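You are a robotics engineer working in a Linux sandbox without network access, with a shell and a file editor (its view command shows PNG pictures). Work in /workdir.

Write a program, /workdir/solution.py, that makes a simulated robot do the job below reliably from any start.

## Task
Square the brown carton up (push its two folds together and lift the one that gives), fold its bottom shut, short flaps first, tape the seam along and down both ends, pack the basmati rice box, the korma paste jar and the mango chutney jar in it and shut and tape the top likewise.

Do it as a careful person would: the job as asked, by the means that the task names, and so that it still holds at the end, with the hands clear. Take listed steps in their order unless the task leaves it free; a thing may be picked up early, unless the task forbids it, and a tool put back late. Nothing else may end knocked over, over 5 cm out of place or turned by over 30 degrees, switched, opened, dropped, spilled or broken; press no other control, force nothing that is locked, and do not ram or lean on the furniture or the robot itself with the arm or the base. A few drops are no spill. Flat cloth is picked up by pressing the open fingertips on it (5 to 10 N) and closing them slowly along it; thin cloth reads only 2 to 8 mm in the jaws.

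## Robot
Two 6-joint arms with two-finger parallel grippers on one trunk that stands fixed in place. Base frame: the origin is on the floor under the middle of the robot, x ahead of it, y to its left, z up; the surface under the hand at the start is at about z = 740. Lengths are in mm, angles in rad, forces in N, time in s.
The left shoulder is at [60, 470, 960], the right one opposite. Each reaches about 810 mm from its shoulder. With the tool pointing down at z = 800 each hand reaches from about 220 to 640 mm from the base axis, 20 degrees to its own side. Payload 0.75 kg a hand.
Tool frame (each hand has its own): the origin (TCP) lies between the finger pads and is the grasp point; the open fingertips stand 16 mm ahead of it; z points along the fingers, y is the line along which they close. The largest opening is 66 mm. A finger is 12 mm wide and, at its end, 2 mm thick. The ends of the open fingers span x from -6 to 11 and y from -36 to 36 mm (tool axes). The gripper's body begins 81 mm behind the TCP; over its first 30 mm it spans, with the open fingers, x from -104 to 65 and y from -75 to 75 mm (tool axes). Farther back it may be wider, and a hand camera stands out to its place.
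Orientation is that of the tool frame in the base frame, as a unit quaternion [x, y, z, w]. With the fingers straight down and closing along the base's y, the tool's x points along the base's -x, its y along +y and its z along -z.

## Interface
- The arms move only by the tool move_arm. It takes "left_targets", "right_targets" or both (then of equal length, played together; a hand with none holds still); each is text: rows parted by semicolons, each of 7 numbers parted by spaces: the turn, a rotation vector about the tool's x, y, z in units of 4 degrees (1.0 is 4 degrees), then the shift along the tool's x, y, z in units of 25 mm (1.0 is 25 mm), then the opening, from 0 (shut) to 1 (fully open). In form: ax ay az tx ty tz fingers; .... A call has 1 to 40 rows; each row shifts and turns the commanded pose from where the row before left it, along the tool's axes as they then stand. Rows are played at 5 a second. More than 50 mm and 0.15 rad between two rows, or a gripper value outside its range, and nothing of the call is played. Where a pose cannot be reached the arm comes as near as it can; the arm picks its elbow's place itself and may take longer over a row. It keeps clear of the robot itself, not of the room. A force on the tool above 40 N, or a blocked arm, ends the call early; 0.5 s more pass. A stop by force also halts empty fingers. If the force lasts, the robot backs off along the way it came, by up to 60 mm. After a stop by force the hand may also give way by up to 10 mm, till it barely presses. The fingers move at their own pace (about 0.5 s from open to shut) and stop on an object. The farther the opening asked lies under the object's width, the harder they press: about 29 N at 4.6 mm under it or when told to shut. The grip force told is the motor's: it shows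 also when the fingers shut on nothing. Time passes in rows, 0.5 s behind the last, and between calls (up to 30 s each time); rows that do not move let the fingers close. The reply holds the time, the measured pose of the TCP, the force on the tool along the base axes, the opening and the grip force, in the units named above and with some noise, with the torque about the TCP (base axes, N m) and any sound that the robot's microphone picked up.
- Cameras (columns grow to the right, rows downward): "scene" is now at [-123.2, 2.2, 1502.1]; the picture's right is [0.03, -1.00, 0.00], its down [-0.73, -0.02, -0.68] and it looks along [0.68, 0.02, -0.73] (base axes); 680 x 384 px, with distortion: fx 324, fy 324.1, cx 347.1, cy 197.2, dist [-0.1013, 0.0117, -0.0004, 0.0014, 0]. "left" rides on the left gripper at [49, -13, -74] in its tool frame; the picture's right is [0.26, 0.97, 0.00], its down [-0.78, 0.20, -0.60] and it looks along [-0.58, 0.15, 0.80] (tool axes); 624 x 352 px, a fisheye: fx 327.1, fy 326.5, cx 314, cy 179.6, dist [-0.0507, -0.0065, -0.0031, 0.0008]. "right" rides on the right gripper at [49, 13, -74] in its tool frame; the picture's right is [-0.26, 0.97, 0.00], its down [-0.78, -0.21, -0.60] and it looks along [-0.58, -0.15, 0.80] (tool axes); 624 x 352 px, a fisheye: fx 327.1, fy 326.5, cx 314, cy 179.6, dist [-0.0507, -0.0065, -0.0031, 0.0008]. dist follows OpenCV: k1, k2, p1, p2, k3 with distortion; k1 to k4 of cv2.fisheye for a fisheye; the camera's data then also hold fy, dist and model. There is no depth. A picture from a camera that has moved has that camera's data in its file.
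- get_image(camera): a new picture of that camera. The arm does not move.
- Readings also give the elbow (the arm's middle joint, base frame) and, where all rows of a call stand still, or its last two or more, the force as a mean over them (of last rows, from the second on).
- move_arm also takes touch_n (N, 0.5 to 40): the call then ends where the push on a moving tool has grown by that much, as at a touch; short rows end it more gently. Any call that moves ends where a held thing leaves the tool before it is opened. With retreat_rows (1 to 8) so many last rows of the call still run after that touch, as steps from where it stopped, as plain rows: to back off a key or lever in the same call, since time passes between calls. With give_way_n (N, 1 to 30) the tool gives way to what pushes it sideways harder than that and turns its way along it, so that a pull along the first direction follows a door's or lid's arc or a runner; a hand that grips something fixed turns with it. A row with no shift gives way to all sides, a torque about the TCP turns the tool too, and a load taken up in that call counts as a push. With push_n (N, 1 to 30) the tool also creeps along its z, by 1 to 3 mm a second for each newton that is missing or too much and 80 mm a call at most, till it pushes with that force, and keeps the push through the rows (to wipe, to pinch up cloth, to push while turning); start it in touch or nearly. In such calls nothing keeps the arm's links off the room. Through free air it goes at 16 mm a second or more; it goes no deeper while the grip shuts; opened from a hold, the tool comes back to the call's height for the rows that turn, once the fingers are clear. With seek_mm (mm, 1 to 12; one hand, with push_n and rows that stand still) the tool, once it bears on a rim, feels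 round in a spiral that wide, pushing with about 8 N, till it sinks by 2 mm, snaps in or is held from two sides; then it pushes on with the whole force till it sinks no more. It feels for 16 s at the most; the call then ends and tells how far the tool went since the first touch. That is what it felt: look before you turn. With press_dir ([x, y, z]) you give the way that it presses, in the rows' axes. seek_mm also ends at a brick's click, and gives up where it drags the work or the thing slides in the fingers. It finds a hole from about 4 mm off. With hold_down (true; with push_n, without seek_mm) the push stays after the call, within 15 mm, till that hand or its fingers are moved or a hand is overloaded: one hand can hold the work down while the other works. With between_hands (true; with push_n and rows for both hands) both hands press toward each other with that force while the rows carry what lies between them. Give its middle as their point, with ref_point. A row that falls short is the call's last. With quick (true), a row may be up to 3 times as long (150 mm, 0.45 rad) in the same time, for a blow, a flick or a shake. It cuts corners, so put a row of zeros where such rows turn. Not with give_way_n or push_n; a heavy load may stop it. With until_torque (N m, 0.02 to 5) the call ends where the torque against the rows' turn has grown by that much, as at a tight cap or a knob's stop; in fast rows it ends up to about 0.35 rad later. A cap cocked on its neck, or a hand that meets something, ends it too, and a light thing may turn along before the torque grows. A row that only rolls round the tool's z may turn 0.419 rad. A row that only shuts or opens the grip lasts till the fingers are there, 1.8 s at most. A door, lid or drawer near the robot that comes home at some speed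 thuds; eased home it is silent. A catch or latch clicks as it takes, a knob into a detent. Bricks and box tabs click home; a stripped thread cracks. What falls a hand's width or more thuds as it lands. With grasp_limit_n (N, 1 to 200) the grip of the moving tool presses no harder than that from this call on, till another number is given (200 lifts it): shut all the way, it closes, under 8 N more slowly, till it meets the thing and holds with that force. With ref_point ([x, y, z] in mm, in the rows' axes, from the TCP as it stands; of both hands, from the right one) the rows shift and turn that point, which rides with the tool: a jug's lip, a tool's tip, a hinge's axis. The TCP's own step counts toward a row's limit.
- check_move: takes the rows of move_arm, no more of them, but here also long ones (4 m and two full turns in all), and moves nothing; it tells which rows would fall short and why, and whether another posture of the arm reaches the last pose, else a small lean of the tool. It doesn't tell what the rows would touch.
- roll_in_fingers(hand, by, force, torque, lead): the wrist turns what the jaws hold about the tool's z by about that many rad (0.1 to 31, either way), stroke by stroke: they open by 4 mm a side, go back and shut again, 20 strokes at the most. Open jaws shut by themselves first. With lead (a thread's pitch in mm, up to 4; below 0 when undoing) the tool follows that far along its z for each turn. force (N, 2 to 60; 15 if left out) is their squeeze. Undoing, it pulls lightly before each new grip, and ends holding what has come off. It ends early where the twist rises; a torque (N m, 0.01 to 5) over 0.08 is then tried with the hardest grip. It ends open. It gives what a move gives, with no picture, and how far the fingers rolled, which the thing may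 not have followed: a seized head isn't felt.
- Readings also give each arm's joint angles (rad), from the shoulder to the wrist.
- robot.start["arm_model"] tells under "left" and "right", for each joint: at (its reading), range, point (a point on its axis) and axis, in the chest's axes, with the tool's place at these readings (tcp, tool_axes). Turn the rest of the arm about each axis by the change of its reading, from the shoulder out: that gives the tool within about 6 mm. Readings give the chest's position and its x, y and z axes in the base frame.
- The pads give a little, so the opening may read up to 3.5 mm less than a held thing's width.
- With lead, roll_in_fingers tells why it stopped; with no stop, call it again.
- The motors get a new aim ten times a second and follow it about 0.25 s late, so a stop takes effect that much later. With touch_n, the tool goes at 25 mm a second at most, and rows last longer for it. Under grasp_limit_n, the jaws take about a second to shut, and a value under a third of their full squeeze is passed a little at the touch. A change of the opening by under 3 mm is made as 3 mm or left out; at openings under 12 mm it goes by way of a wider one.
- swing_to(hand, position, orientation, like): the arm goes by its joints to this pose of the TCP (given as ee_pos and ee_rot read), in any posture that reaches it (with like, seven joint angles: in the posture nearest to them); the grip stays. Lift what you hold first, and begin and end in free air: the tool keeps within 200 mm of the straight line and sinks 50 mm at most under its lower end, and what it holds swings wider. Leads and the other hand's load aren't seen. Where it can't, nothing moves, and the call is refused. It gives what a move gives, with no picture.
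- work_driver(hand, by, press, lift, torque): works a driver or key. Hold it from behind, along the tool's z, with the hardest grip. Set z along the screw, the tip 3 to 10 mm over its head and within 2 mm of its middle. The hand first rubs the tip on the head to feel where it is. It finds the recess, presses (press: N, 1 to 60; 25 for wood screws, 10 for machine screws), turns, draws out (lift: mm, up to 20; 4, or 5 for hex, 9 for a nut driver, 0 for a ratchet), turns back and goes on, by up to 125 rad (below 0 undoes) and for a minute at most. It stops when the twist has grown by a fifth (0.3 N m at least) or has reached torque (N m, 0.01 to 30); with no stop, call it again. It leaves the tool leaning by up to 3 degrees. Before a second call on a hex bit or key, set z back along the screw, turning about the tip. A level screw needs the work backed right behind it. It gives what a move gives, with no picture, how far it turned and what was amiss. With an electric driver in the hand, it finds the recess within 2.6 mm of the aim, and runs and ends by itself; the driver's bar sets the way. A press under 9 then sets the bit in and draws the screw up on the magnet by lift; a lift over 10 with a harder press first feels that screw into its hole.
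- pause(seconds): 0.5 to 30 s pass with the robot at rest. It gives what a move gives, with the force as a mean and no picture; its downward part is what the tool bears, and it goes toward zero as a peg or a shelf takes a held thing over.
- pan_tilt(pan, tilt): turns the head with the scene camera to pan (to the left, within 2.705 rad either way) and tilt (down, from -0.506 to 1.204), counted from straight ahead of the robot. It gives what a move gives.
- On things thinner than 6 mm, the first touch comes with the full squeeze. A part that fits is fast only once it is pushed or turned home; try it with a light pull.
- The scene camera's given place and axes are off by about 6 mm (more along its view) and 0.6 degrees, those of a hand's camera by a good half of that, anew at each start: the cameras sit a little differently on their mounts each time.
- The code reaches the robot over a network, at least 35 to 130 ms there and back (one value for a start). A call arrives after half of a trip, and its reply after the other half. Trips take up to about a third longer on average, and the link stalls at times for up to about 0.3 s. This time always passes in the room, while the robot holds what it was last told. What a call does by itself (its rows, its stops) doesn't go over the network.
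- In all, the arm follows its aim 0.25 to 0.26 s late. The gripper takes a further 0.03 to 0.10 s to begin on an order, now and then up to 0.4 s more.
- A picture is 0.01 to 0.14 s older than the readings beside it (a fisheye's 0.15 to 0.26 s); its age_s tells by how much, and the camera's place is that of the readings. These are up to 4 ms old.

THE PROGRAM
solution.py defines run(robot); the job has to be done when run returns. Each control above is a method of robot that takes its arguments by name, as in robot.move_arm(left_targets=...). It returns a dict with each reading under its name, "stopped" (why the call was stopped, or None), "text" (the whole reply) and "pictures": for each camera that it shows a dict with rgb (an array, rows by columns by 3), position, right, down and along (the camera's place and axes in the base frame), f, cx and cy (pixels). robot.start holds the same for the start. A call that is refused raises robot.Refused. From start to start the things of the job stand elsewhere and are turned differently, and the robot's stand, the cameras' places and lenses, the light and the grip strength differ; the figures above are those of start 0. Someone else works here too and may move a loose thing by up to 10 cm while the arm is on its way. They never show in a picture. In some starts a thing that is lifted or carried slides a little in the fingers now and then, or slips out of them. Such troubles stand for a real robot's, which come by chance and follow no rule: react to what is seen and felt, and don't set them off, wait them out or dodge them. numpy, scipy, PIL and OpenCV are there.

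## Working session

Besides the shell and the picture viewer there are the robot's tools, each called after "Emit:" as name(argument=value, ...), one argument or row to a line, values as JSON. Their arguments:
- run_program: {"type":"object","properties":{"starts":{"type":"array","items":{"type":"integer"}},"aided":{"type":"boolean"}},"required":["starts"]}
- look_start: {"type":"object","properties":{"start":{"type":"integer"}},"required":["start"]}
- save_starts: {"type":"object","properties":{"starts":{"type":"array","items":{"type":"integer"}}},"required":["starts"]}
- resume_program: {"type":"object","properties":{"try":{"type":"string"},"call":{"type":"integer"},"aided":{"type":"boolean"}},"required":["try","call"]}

Start 0 reads:
time: 0.0
left_ee_pos: [264.0, 118.3, 1071.7]
left_ee_rot: [0.001, 1.0, 0.007, -0.004]
left_contact_force: [-0.4, 0.5, -1.1]
left_moment: [-0.03, -0.02, -0.01]
left_width: 65.9
left_grip_force: 0.0
left_joint angles: [1.045, 0.176, 0.0, 1.306, 0.0, 1.676, 1.042]
left_elbow: [116.0, 374.0, 1244.7]
right_ee_pos: [316.5, -156.5, 1083.4]
right_ee_rot: [-0.002, 1.0, -0.006, -0.003]
right_contact_force: [0.6, -0.6, 0.8]
right_moment: [-0.01, 0.06, -0.01]
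right_width: 65.9
right_grip_force: 0.1
right_joint angles: [0.887, 0.173, 0.0, 1.271, -0.002, 1.712, 0.881]
right_elbow: [129.9, -385.0, 1245.0]
chest position: [0.0, -0.1, 960.1]
chest axes: [[1.0, 0.0, 0.0], [0.0, 1.0, 0.0], [0.0, 0.0, 1.0]]
head pan, tilt: [0.026, 0.817]
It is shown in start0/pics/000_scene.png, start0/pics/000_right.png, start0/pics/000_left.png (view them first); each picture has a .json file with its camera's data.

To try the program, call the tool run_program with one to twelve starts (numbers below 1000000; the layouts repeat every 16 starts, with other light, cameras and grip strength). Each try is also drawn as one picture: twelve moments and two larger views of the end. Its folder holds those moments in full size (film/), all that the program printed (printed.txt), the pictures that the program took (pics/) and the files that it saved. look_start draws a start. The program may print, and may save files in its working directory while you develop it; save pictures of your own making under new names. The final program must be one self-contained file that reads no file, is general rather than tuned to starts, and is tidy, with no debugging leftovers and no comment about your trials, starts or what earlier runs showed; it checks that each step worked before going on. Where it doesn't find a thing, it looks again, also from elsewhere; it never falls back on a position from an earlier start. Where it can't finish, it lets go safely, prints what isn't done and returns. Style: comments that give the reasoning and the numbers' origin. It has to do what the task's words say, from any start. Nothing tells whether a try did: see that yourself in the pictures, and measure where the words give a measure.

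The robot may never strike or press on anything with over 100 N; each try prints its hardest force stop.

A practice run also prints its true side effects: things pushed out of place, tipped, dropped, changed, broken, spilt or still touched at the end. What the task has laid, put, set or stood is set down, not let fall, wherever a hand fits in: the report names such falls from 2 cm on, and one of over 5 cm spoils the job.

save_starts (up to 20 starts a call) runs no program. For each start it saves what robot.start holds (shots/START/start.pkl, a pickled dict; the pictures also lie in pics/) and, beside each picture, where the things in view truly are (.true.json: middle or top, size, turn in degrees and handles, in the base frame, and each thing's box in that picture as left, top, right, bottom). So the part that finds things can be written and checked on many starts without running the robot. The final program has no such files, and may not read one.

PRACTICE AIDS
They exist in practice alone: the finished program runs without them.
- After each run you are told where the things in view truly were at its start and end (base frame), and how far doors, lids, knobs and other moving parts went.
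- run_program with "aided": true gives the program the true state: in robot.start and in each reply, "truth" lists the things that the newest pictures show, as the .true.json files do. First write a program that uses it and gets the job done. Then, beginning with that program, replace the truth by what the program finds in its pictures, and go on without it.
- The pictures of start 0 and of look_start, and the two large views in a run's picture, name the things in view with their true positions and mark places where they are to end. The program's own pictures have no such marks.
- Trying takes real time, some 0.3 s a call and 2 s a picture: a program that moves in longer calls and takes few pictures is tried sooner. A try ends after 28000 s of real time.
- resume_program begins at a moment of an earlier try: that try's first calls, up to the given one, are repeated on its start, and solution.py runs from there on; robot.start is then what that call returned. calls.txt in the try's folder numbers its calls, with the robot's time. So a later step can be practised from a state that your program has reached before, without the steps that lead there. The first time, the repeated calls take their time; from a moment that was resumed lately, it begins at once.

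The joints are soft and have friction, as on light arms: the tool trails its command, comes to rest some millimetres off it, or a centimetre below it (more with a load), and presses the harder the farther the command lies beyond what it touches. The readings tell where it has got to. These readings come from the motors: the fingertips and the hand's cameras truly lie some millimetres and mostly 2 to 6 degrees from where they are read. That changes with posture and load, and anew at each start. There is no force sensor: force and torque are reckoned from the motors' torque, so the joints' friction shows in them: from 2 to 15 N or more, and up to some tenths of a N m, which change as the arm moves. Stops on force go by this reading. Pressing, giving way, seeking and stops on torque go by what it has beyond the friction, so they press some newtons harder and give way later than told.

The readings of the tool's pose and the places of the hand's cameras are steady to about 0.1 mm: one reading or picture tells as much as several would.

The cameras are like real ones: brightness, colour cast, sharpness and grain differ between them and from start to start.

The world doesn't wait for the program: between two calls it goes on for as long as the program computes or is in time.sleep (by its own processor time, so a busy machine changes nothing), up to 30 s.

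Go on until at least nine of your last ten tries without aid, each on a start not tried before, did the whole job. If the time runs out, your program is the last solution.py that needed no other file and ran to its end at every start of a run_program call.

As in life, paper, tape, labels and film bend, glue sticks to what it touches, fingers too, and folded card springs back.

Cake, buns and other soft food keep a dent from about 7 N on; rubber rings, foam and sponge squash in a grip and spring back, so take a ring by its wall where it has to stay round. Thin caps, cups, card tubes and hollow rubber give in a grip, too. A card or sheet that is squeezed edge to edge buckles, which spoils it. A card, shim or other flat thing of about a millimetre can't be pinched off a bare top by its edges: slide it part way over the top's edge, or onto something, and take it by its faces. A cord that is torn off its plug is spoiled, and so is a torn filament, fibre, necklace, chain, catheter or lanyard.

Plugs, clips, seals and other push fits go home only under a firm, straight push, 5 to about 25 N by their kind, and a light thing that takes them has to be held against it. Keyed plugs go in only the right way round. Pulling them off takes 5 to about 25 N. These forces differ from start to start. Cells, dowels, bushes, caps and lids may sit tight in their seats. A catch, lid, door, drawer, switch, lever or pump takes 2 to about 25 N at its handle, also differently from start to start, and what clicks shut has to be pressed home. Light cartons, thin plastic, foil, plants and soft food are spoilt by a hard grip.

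```bash
cd /workdir; ls -laR . | head -50; cat start0/pics/*.json; nproc; free -g; python3 -c "import sys, numpy, scipy, cv2; print(sys.version, numpy.__version__, scipy.__version__, cv2.__version__)"; pip list 2>/dev/null
```

```text
.:
total 16
drwxr-xr-x  4 agent agent 4096 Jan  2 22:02 .
drwxr-xr-x 22 root  root  4096 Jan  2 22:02 ..
drwxr-xr-x  2 agent agent 4096 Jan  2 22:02 pics
drwxr-xr-x  3 agent agent 4096 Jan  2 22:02 start0

./pics:
total 8
drwxr-xr-x 2 agent agent 4096 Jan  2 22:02 .
drwxr-xr-x 4 agent agent 4096 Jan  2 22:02 ..

./start0:
total 12
drwxr-xr-x 3 agent agent 4096 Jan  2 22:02 .
drwxr-xr-x 4 agent agent 4096 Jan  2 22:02 ..
drwxr-xr-x 2 agent agent 4096 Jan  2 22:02 pics

./start0/pics:
total 1044
drwxr-xr-x 2 agent agent   4096 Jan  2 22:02 .
drwxr-xr-x 3 agent agent   4096 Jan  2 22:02 ..
-rw-r--r-- 1 agent agent    271 Jan  1  1970 000_left.json
-rw-r--r-- 1 agent agent 337053 Jan  1  1970 000_left.png
-rw-r--r-- 1 agent agent    277 Jan  1  1970 000_right.json
-rw-r--r-- 1 agent agent 324743 Jan  1  1970 000_right.png
-rw-r--r-- 1 agent agent    274 Jan  1  1970 000_scene.json
-rw-r--r-- 1 agent agent 380436 Jan  1  1970 000_scene.png
{"position": [216.6, 104.4, 1144.8], "right": [-0.2534, 0.9672, 0.0146], "down": [0.7801, 0.1954, 0.5944], "along": [0.572, 0.162, -0.804], "f": 327.1, "cx": 314.0, "cy": 179.6, "fy": 326.5, "dist": [-0.0507, -0.0065, -0.0031, 0.0008], "model": "fisheye", "age_s": 0.258}{"position": [268.3, -142.4, 1158.3], "right": [0.2523, 0.9675, -0.0138], "down": [0.7801, -0.1949, 0.5945], "along": [0.5726, -0.1607, -0.8039], "f": 327.1, "cx": 314.0, "cy": 179.6, "fy": 326.5, "dist": [-0.0507, -0.0065, -0.0031, 0.0008], "model": "fisheye", "age_s": 0.171}{"position": [-123.2, 2.2, 1502.1], "right": [0.0259, -0.9997, 0.0],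 "down": [-0.7293, -0.0189, -0.6839], "along": [0.6837, 0.0177, -0.7296], "f": 324.0, "cx": 347.1, "cy": 197.2, "fy": 324.1, "dist": [-0.1013, 0.0117, -0.0004, 0.0014, 0], "model": "radial", "age_s": 0.132}2
               total        used        free      shared  buff/cache   available
Mem:               3           0           3           0           0           3
Swap:              0           0           0
3.13.15 (main, Aug  5 2026, 12:25:43) [GCC 15.3.0] 2.3.5 1.16.1 4.12.0
```

View /workdir/start0/pics/000_scene.png

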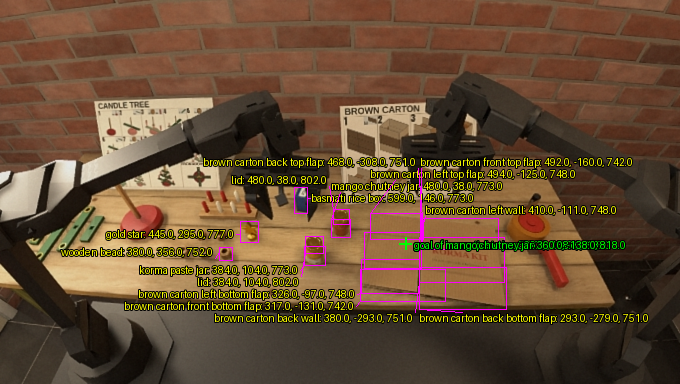

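View /workdir/start0/pics/000_left.png

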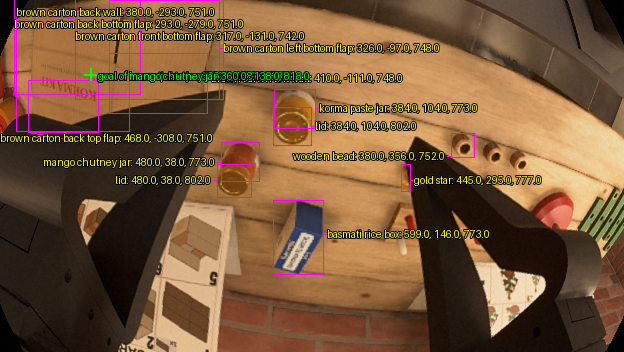

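View /workdir/start0/pics/000_right.png

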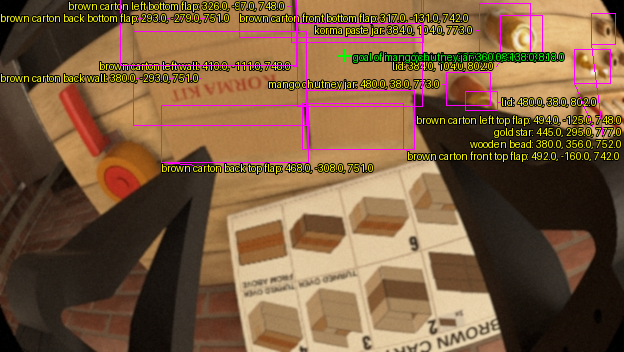

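Emit:
save_starts(
  starts=[0,1,2,3,4,5,6,7,8,9,10,11,12,13,14,15],
)

```text
shots/0: start.pkl, pics/000_scene.true.json, pics/000_right.true.json, pics/000_left.true.json
shots/1: start.pkl, pics/000_scene.true.json, pics/000_right.true.json, pics/000_left.true.json
shots/2: start.pkl, pics/000_scene.true.json, pics/000_right.true.json, pics/000_left.true.json
shots/3: start.pkl, pics/000_scene.true.json, pics/000_right.true.json, pics/000_left.true.json
shots/4: start.pkl, pics/000_scene.true.json, pics/000_right.true.json, pics/000_left.true.json
shots/5: start.pkl, pics/000_scene.true.json, pics/000_right.true.json, pics/000_left.true.json
shots/6: start.pkl, pics/000_scene.true.json, pics/000_right.true.json, pics/000_left.true.json
shots/7: start.pkl, pics/000_scene.true.json, pics/000_right.true.json, pics/000_left.true.json
shots/8: start.pkl, pics/000_scene.true.json, pics/000_right.true.json, pics/000_left.true.json
shots/9: start.pkl, pics/000_scene.true.json, pics/000_right.true.json, pics/000_left.true.json
shots/10: start.pkl, pics/000_scene.true.json, pics/000_right.true.json, pics/000_left.true.json
shots/11: start.pkl, pics/000_scene.true.json, pics/000_right.true.json, pics/000_left.true.json
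shots/12: start.pkl, pics/000_scene.true.json, pics/000_right.true.json, pics/000_left.true.json
shots/13: start.pkl, pics/000_scene.true.json, pics/000_right.true.json, pics/000_left.true.json
shots/14: start.pkl, pics/000_scene.true.json, pics/000_right.true.json, pics/000_left.true.json
shots/15: start.pkl, pics/000_scene.true.json, pics/000_right.true.json, pics/000_left.true.json
```

```bash
cd /workdir; ls shots/0 shots/0/pics; cat shots/0/pics/000_scene.true.json; echo; python3 -c "
import pickle
s=pickle.load(open('shots/0/start.pkl','rb'))
for k,v in s.items():
    if k=='pictures':
        for c,p in v.items(): print(c,{a:(b.shape if a=='rgb' else b) for a,b in p.items()})
    else: print(k,':',v)
"
```

```text
shots/0:
pics
start.pkl

shots/0/pics:
000_left.json
000_left.png
000_left.true.json
000_right.json
000_right.png
000_right.true.json
000_scene.json
000_scene.png
000_scene.true.json
{"time_s": 0.0, "things": [{"name": "basmati rice box", "centre": [599.0, 146.0, 773.0], "size": [105.0, 46.0, 66.0], "yaw": 169.0, "tilt": 0, "foot_top_z": [740.0, 806.0], "box": [294, 187, 307, 213]}, {"name": "brown carton inside", "top": [360.0, -138.0, 818.0], "size": [208.0, 138.0], "yaw": -99.0}, {"name": "korma paste jar", "centre": [384.0, 104.0, 773.0], "size": [54.0, 54.0, 66.0], "yaw": -155.0, "tilt": 0, "foot_top_z": [740.0, 806.0], "box": [304, 246, 325, 265]}, {"name": "mango chutney jar", "centre": [480.0, 38.0, 773.0], "size": [54.0, 54.0, 66.0], "yaw": 110.0, "tilt": 0, "foot_top_z": [740.0, 806.0], "box": [331, 219, 350, 237]}, {"name": "lid", "centre": [384.0, 104.0, 802.0], "size": [46.0, 46.0, 14.0], "yaw": -155.0, "tilt": 0, "foot_top_z": [795.0, 809.0], "box": [305, 236, 323, 253]}, {"name": "brown carton left bottom flap", "centre": [326.0, -97.0,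 748.0], "handles": [[293.0, -116.0, 749.0]], "moves": "turns", "axis": [-0.16, -0.99, 0.03], "pivot": [364.0, -103.0, 748.0], "now": 0.0, "shut_open": [90.0, 0.0], "box": [361, 259, 419, 293]}, {"name": "brown carton front bottom flap", "centre": [317.0, -131.0, 742.0], "handles": [[293.0, -91.0, 742.0]], "moves": "turns", "axis": [0.16, 0.99, 0.0], "pivot": [355.0, -137.0, 742.0], "now": 0.0, "shut_open": [90.0, 0.0], "box": [360, 269, 445, 301]}, {"name": "brown carton left wall", "centre": [410.0, -111.0, 748.0], "moves": "turns", "axis": [-0.99, 0.16, 0.0], "pivot": [398.0, -185.0, 749.0], "now": 2.0, "shut_open": [90.0, 0.0], "box": [364, 232, 421, 268]}, {"name": "lid", "centre": [480.0, 38.0, 802.0], "size": [46.0, 46.0, 14.0], "yaw": 110.0, "tilt": 0, "foot_top_z": [795.0, 809.0], "box": [333, 209, 349, 224]}, {"name": "brown carton back bottom flap", "centre": [293.0, -279.0, 751.0], "handles": [[257.0, -309.0, 751.0]], "moves": "turns", "axis": [-0.16, -0.99, 0.0], "pivot": [330.0, -285.0, 751.0], "now": 0.0, "shut_open": [90.0, 0.0], "box": [419, 267, 506, 309]}, {"name": "brown carton back wall", "centre": [380.0, -293.0, 751.0], "moves": "turns", "axis": [-0.99, 0.16, 0.0], "pivot": [362.0, -402.0, 749.0], "now": 178.0, "shut_open": [90.0, 0.0], "box": [419, 237, 504, 282]}, {"name": "brown carton left top flap", "centre": [494.0, -125.0, 748.0], "handles": [[523.0, -129.0, 748.0]], "moves": "turns", "axis": [0.16, 0.99, -0.03], "pivot": [456.0, -118.0, 748.0], "now": 0.0, "shut_open": [90.0, 0.0], "box": [370, 213, 421, 239]}, {"name": "brown carton front top flap", "centre": [492.0, -160.0, 742.0], "handles": [[522.0, -165.0, 742.0]], "moves": "turns", "axis": [-0.16, -0.99, 0.0], "pivot": [454.0, -154.0, 742.0], "now": 0.0, "shut_open": [90.0, 0.0], "box":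 [420, 220, 423, 239]}, {"name": "brown carton back top flap", "centre": [468.0, -308.0, 751.0], "handles": [[497.0, -313.0, 751.0]], "moves": "turns", "axis": [0.16, 0.99, 0.0], "pivot": [430.0, -302.0, 751.0], "now": 0.0, "shut_open": [90.0, 0.0], "box": [422, 218, 498, 249]}, {"name": "gold star", "centre": [445.0, 295.0, 777.0], "size": [55.0, 27.0, 75.0], "yaw": -90.0, "tilt": 0, "foot_top_z": [740.0, 815.0], "box": [240, 221, 258, 242]}, {"name": "wooden bead", "centre": [380.0, 356.0, 752.0], "size": [30.0, 30.0, 25.0], "yaw": 90.0, "tilt": 0, "foot_top_z": [740.0, 765.0], "box": [219, 247, 232, 260]}]}
stopped : None
text : time: 0.0
left_ee_pos: [264.0, 118.3, 1071.7]
left_ee_rot: [0.001, 1.0, 0.007, -0.004]
left_contact_force: [-0.4, 0.5, -1.1]
left_moment: [-0.03, -0.02, -0.01]
left_width: 65.9
left_grip_force: 0.0
left_joint angles: [1.045, 0.176, 0.0, 1.306, 0.0, 1.676, 1.042]
left_elbow: [116.0, 374.0, 1244.7]
right_ee_pos: [316.5, -156.5, 1083.4]
right_ee_rot: [-0.002, 1.0, -0.006, -0.003]
right_contact_force: [0.6, -0.6, 0.8]
right_moment: [-0.01, 0.06, -0.01]
right_width: 65.9
right_grip_force: 0.1
right_joint angles: [0.887, 0.173, 0.0, 1.271, -0.002, 1.712, 0.881]
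right_elbow: [129.9, -385.0, 1245.0]
chest position: [0.0, -0.1, 960.1]
chest axes: [[1.0, 0.0, 0.0], [0.0, 1.0, 0.0], [0.0, 0.0, 1.0]]
head pan, tilt: [0.026, 0.817]
time : 0.0
left_ee_pos : [264.0, 118.3, 1071.7]
left_ee_rot : [0.001, 1.0, 0.007, -0.004]
left_contact_force : [-0.4, 0.5, -1.1]
left_moment : [-0.03, -0.02, -0.01]
left_width : 65.9
left_grip_force : 0.0
left_joint angles : [1.045, 0.176, 0.0, 1.306, 0.0, 1.676, 1.042]
left_elbow : [116.0, 374.0, 1244.7]
right_ee_pos : [316.5, -156.5, 1083.4]
right_ee_rot : [-0.002, 1.0, -0.006, -0.003]
right_contact_force : [0.6, -0.6, 0.8]
right_moment : [-0.01, 0.06, -0.01]
right_width : 65.9
right_grip_force : 0.1
right_joint angles : [0.887, 0.173, 0.0, 1.271, -0.002, 1.712, 0.881]
right_elbow : [129.9, -385.0, 1245.0]
chest position : [0.0, -0.1, 960.1]
chest axes : [[1.0, 0.0, 0.0], [0.0, 1.0, 0.0], [0.0, 0.0, 1.0]]
head pan, tilt : [0.026, 0.817]
scene {'position': array([-123.2,    2.2, 1502.1]), 'right': array([ 0.0259, -0.9997,  0.    ]), 'down': array([-0.7293, -0.0189, -0.6839]), 'along': array([ 0.6837,  0.0177, -0.7296]), 'f': 324.0, 'cx': 347.1, 'cy': 197.2, 'fy': 324.1, 'dist': array([-0.1013,  0.0117, -0.0004,  0.0014,  0.    ]), 'model': 'radial', 'age_s': 0.132, 'rgb': (384, 680, 3)}
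right {'position': array([ 268.3, -142.4, 1158.3]), 'right': array([ 0.2523,  0.9675, -0.0138]), 'down': array([ 0.7801, -0.1949,  0.5945]), 'along': array([ 0.5726, -0.1607, -0.8039]), 'f': 327.1, 'cx': 314.0, 'cy': 179.6, 'fy': 326.5, 'dist': array([-0.0507, -0.0065, -0.0031,  0.0008]), 'model': 'fisheye', 'age_s': 0.171, 'rgb': (352, 624, 3)}
left {'position': array([ 216.6,  104.4, 1144.8]), 'right': array([-0.2534,  0.9672,  0.0146]), 'down': array([0.7801, 0.1954, 0.5944]), 'along': array([ 0.572,  0.162, -0.804]), 'f': 327.1, 'cx': 314.0, 'cy': 179.6, 'fy': 326.5, 'dist': array([-0.0507, -0.0065, -0.0031,  0.0008]), 'model': 'fisheye', 'age_s': 0.258, 'rgb': (352, 624, 3)}
arm_model : {'left': {'at': [1.04493, 0.17575, 0.0, 1.30638, 0.0, 1.67587, 1.04161], 'range': [[-3.05433, 3.05433], [-1.81514, 1.22173], [0.0, 0.0], [0.03491, 3.10669], [-3.05433, 3.05433], [-1.8326, 2.19911], [-3.05433, 3.05433]], 'point': [[60.0, 470.0, -48.0], [60.0, 470.0, 0.0], [60.0, 470.0, 0.0], [115.8, 373.9, 285.0], [215.8, 201.6, 302.7], [265.8, 115.5, 311.5], [264.9, 116.9, 206.8]], 'axis': [[0.0, 0.0, -1.0], [0.8649, 0.502, 0.0], [0.0, 0.0, 0.0], [0.8649, 0.502, 0.0], [-0.5, 0.8615, -0.0886], [0.8649, 0.502, -0.0001], [0.0083, -0.0141, 0.9999]], 'slides': [False, False, False, False, False, False, False], 'tcp': [264.2, 118.3, 111.8], 'tool_axes': [[-1.0, 0.0025, 0.0075], [0.0026, 0.9999, 0.0141], [-0.0075, 0.0141, -0.9999]]}, 'right': {'at': [0.8861, 0.17279, 0.0, 1.2713, -0.00157, 1.71164, 0.88139], 'range': [[-3.05433, 3.05433], [-1.81514, 1.22173], [0.0, 0.0], [0.03491, 3.10669], [-3.05433, 3.05433], [-1.8326, 2.19911], [-3.05433, 3.05433]], 'point': [[60.0, -470.0, -48.1], [60.0, -470.0, 0.0], [60.0, -470.0, 0.0], [129.7, -384.6, 285.3], [255.2, -230.9, 310.6], [317.9, -154.1, 323.2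], [317.1, -155.4, 218.5]], 'axis': [[0.0, 0.0, 1.0], [-0.7746, 0.6325, 0.0], [0.0, 0.0, 0.0], [-0.7746, 0.6325, 0.0], [0.6274, 0.7684, 0.1264], [-0.7745, 0.6326, -0.0016], [-0.0076, -0.0119, -0.9999]], 'slides': [False, False, False, False, False, False, False], 'tcp': [316.5, -156.5, 123.5], 'tool_axes': [[-1.0, -0.0036, 0.0069], [-0.0037, 0.9999, -0.0119], [-0.0069, -0.0119, -0.9999]]}}
```

```bash
cd /workdir; mkdir -p work; cat > work/mont.py <<'EOF'
import sys,cv2,numpy as np
def mont(files,cols,scale=1,out='work/m.png',labels=True):
    ims=[]
    for f in files:
        im=cv2.imread(f) if isinstance(f,str) else f
        im=cv2.resize(im,None,fx=scale,fy=scale,interpolation=cv2.INTER_CUBIC if scale>1 else cv2.INTER_AREA)
        if labels and isinstance(f,str): cv2.putText(im,f[-28:],(4,14),0,0.45,(0,255,255),1)
        ims.append(im)
    h=max(i.shape[0] for i in ims);w=max(i.shape[1] for i in ims)
    rows=(len(ims)+cols-1)//cols
    M=np.zeros((rows*h,cols*w,3),np.uint8)
    for k,i in enumerate(ims): M[(k//cols)*h:(k//cols)*h+i.shape[0],(k%cols)*w:(k%cols)*w+i.shape[1]]=i
    cv2.imwrite(out,M)
if __name__=='__main__':
    mont(sys.argv[4:],int(sys.argv[2]),float(sys.argv[3]),sys.argv[1])
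EOF
python3 work/mont.py work/m.png 3 1 shots/{0,1,2,3,4,5,6,7,8}/pics/000_scene.png; python3 work/mont.py work/m2.png 3 1 shots/{9,10,11,12,13,14,15}/pics/000_scene.png;  python3 work/mont.py work/m3.png 1 2.5 shots/0/pics/000_scene.png shots/0/pics/000_right.png
```

```text
(no output)
```

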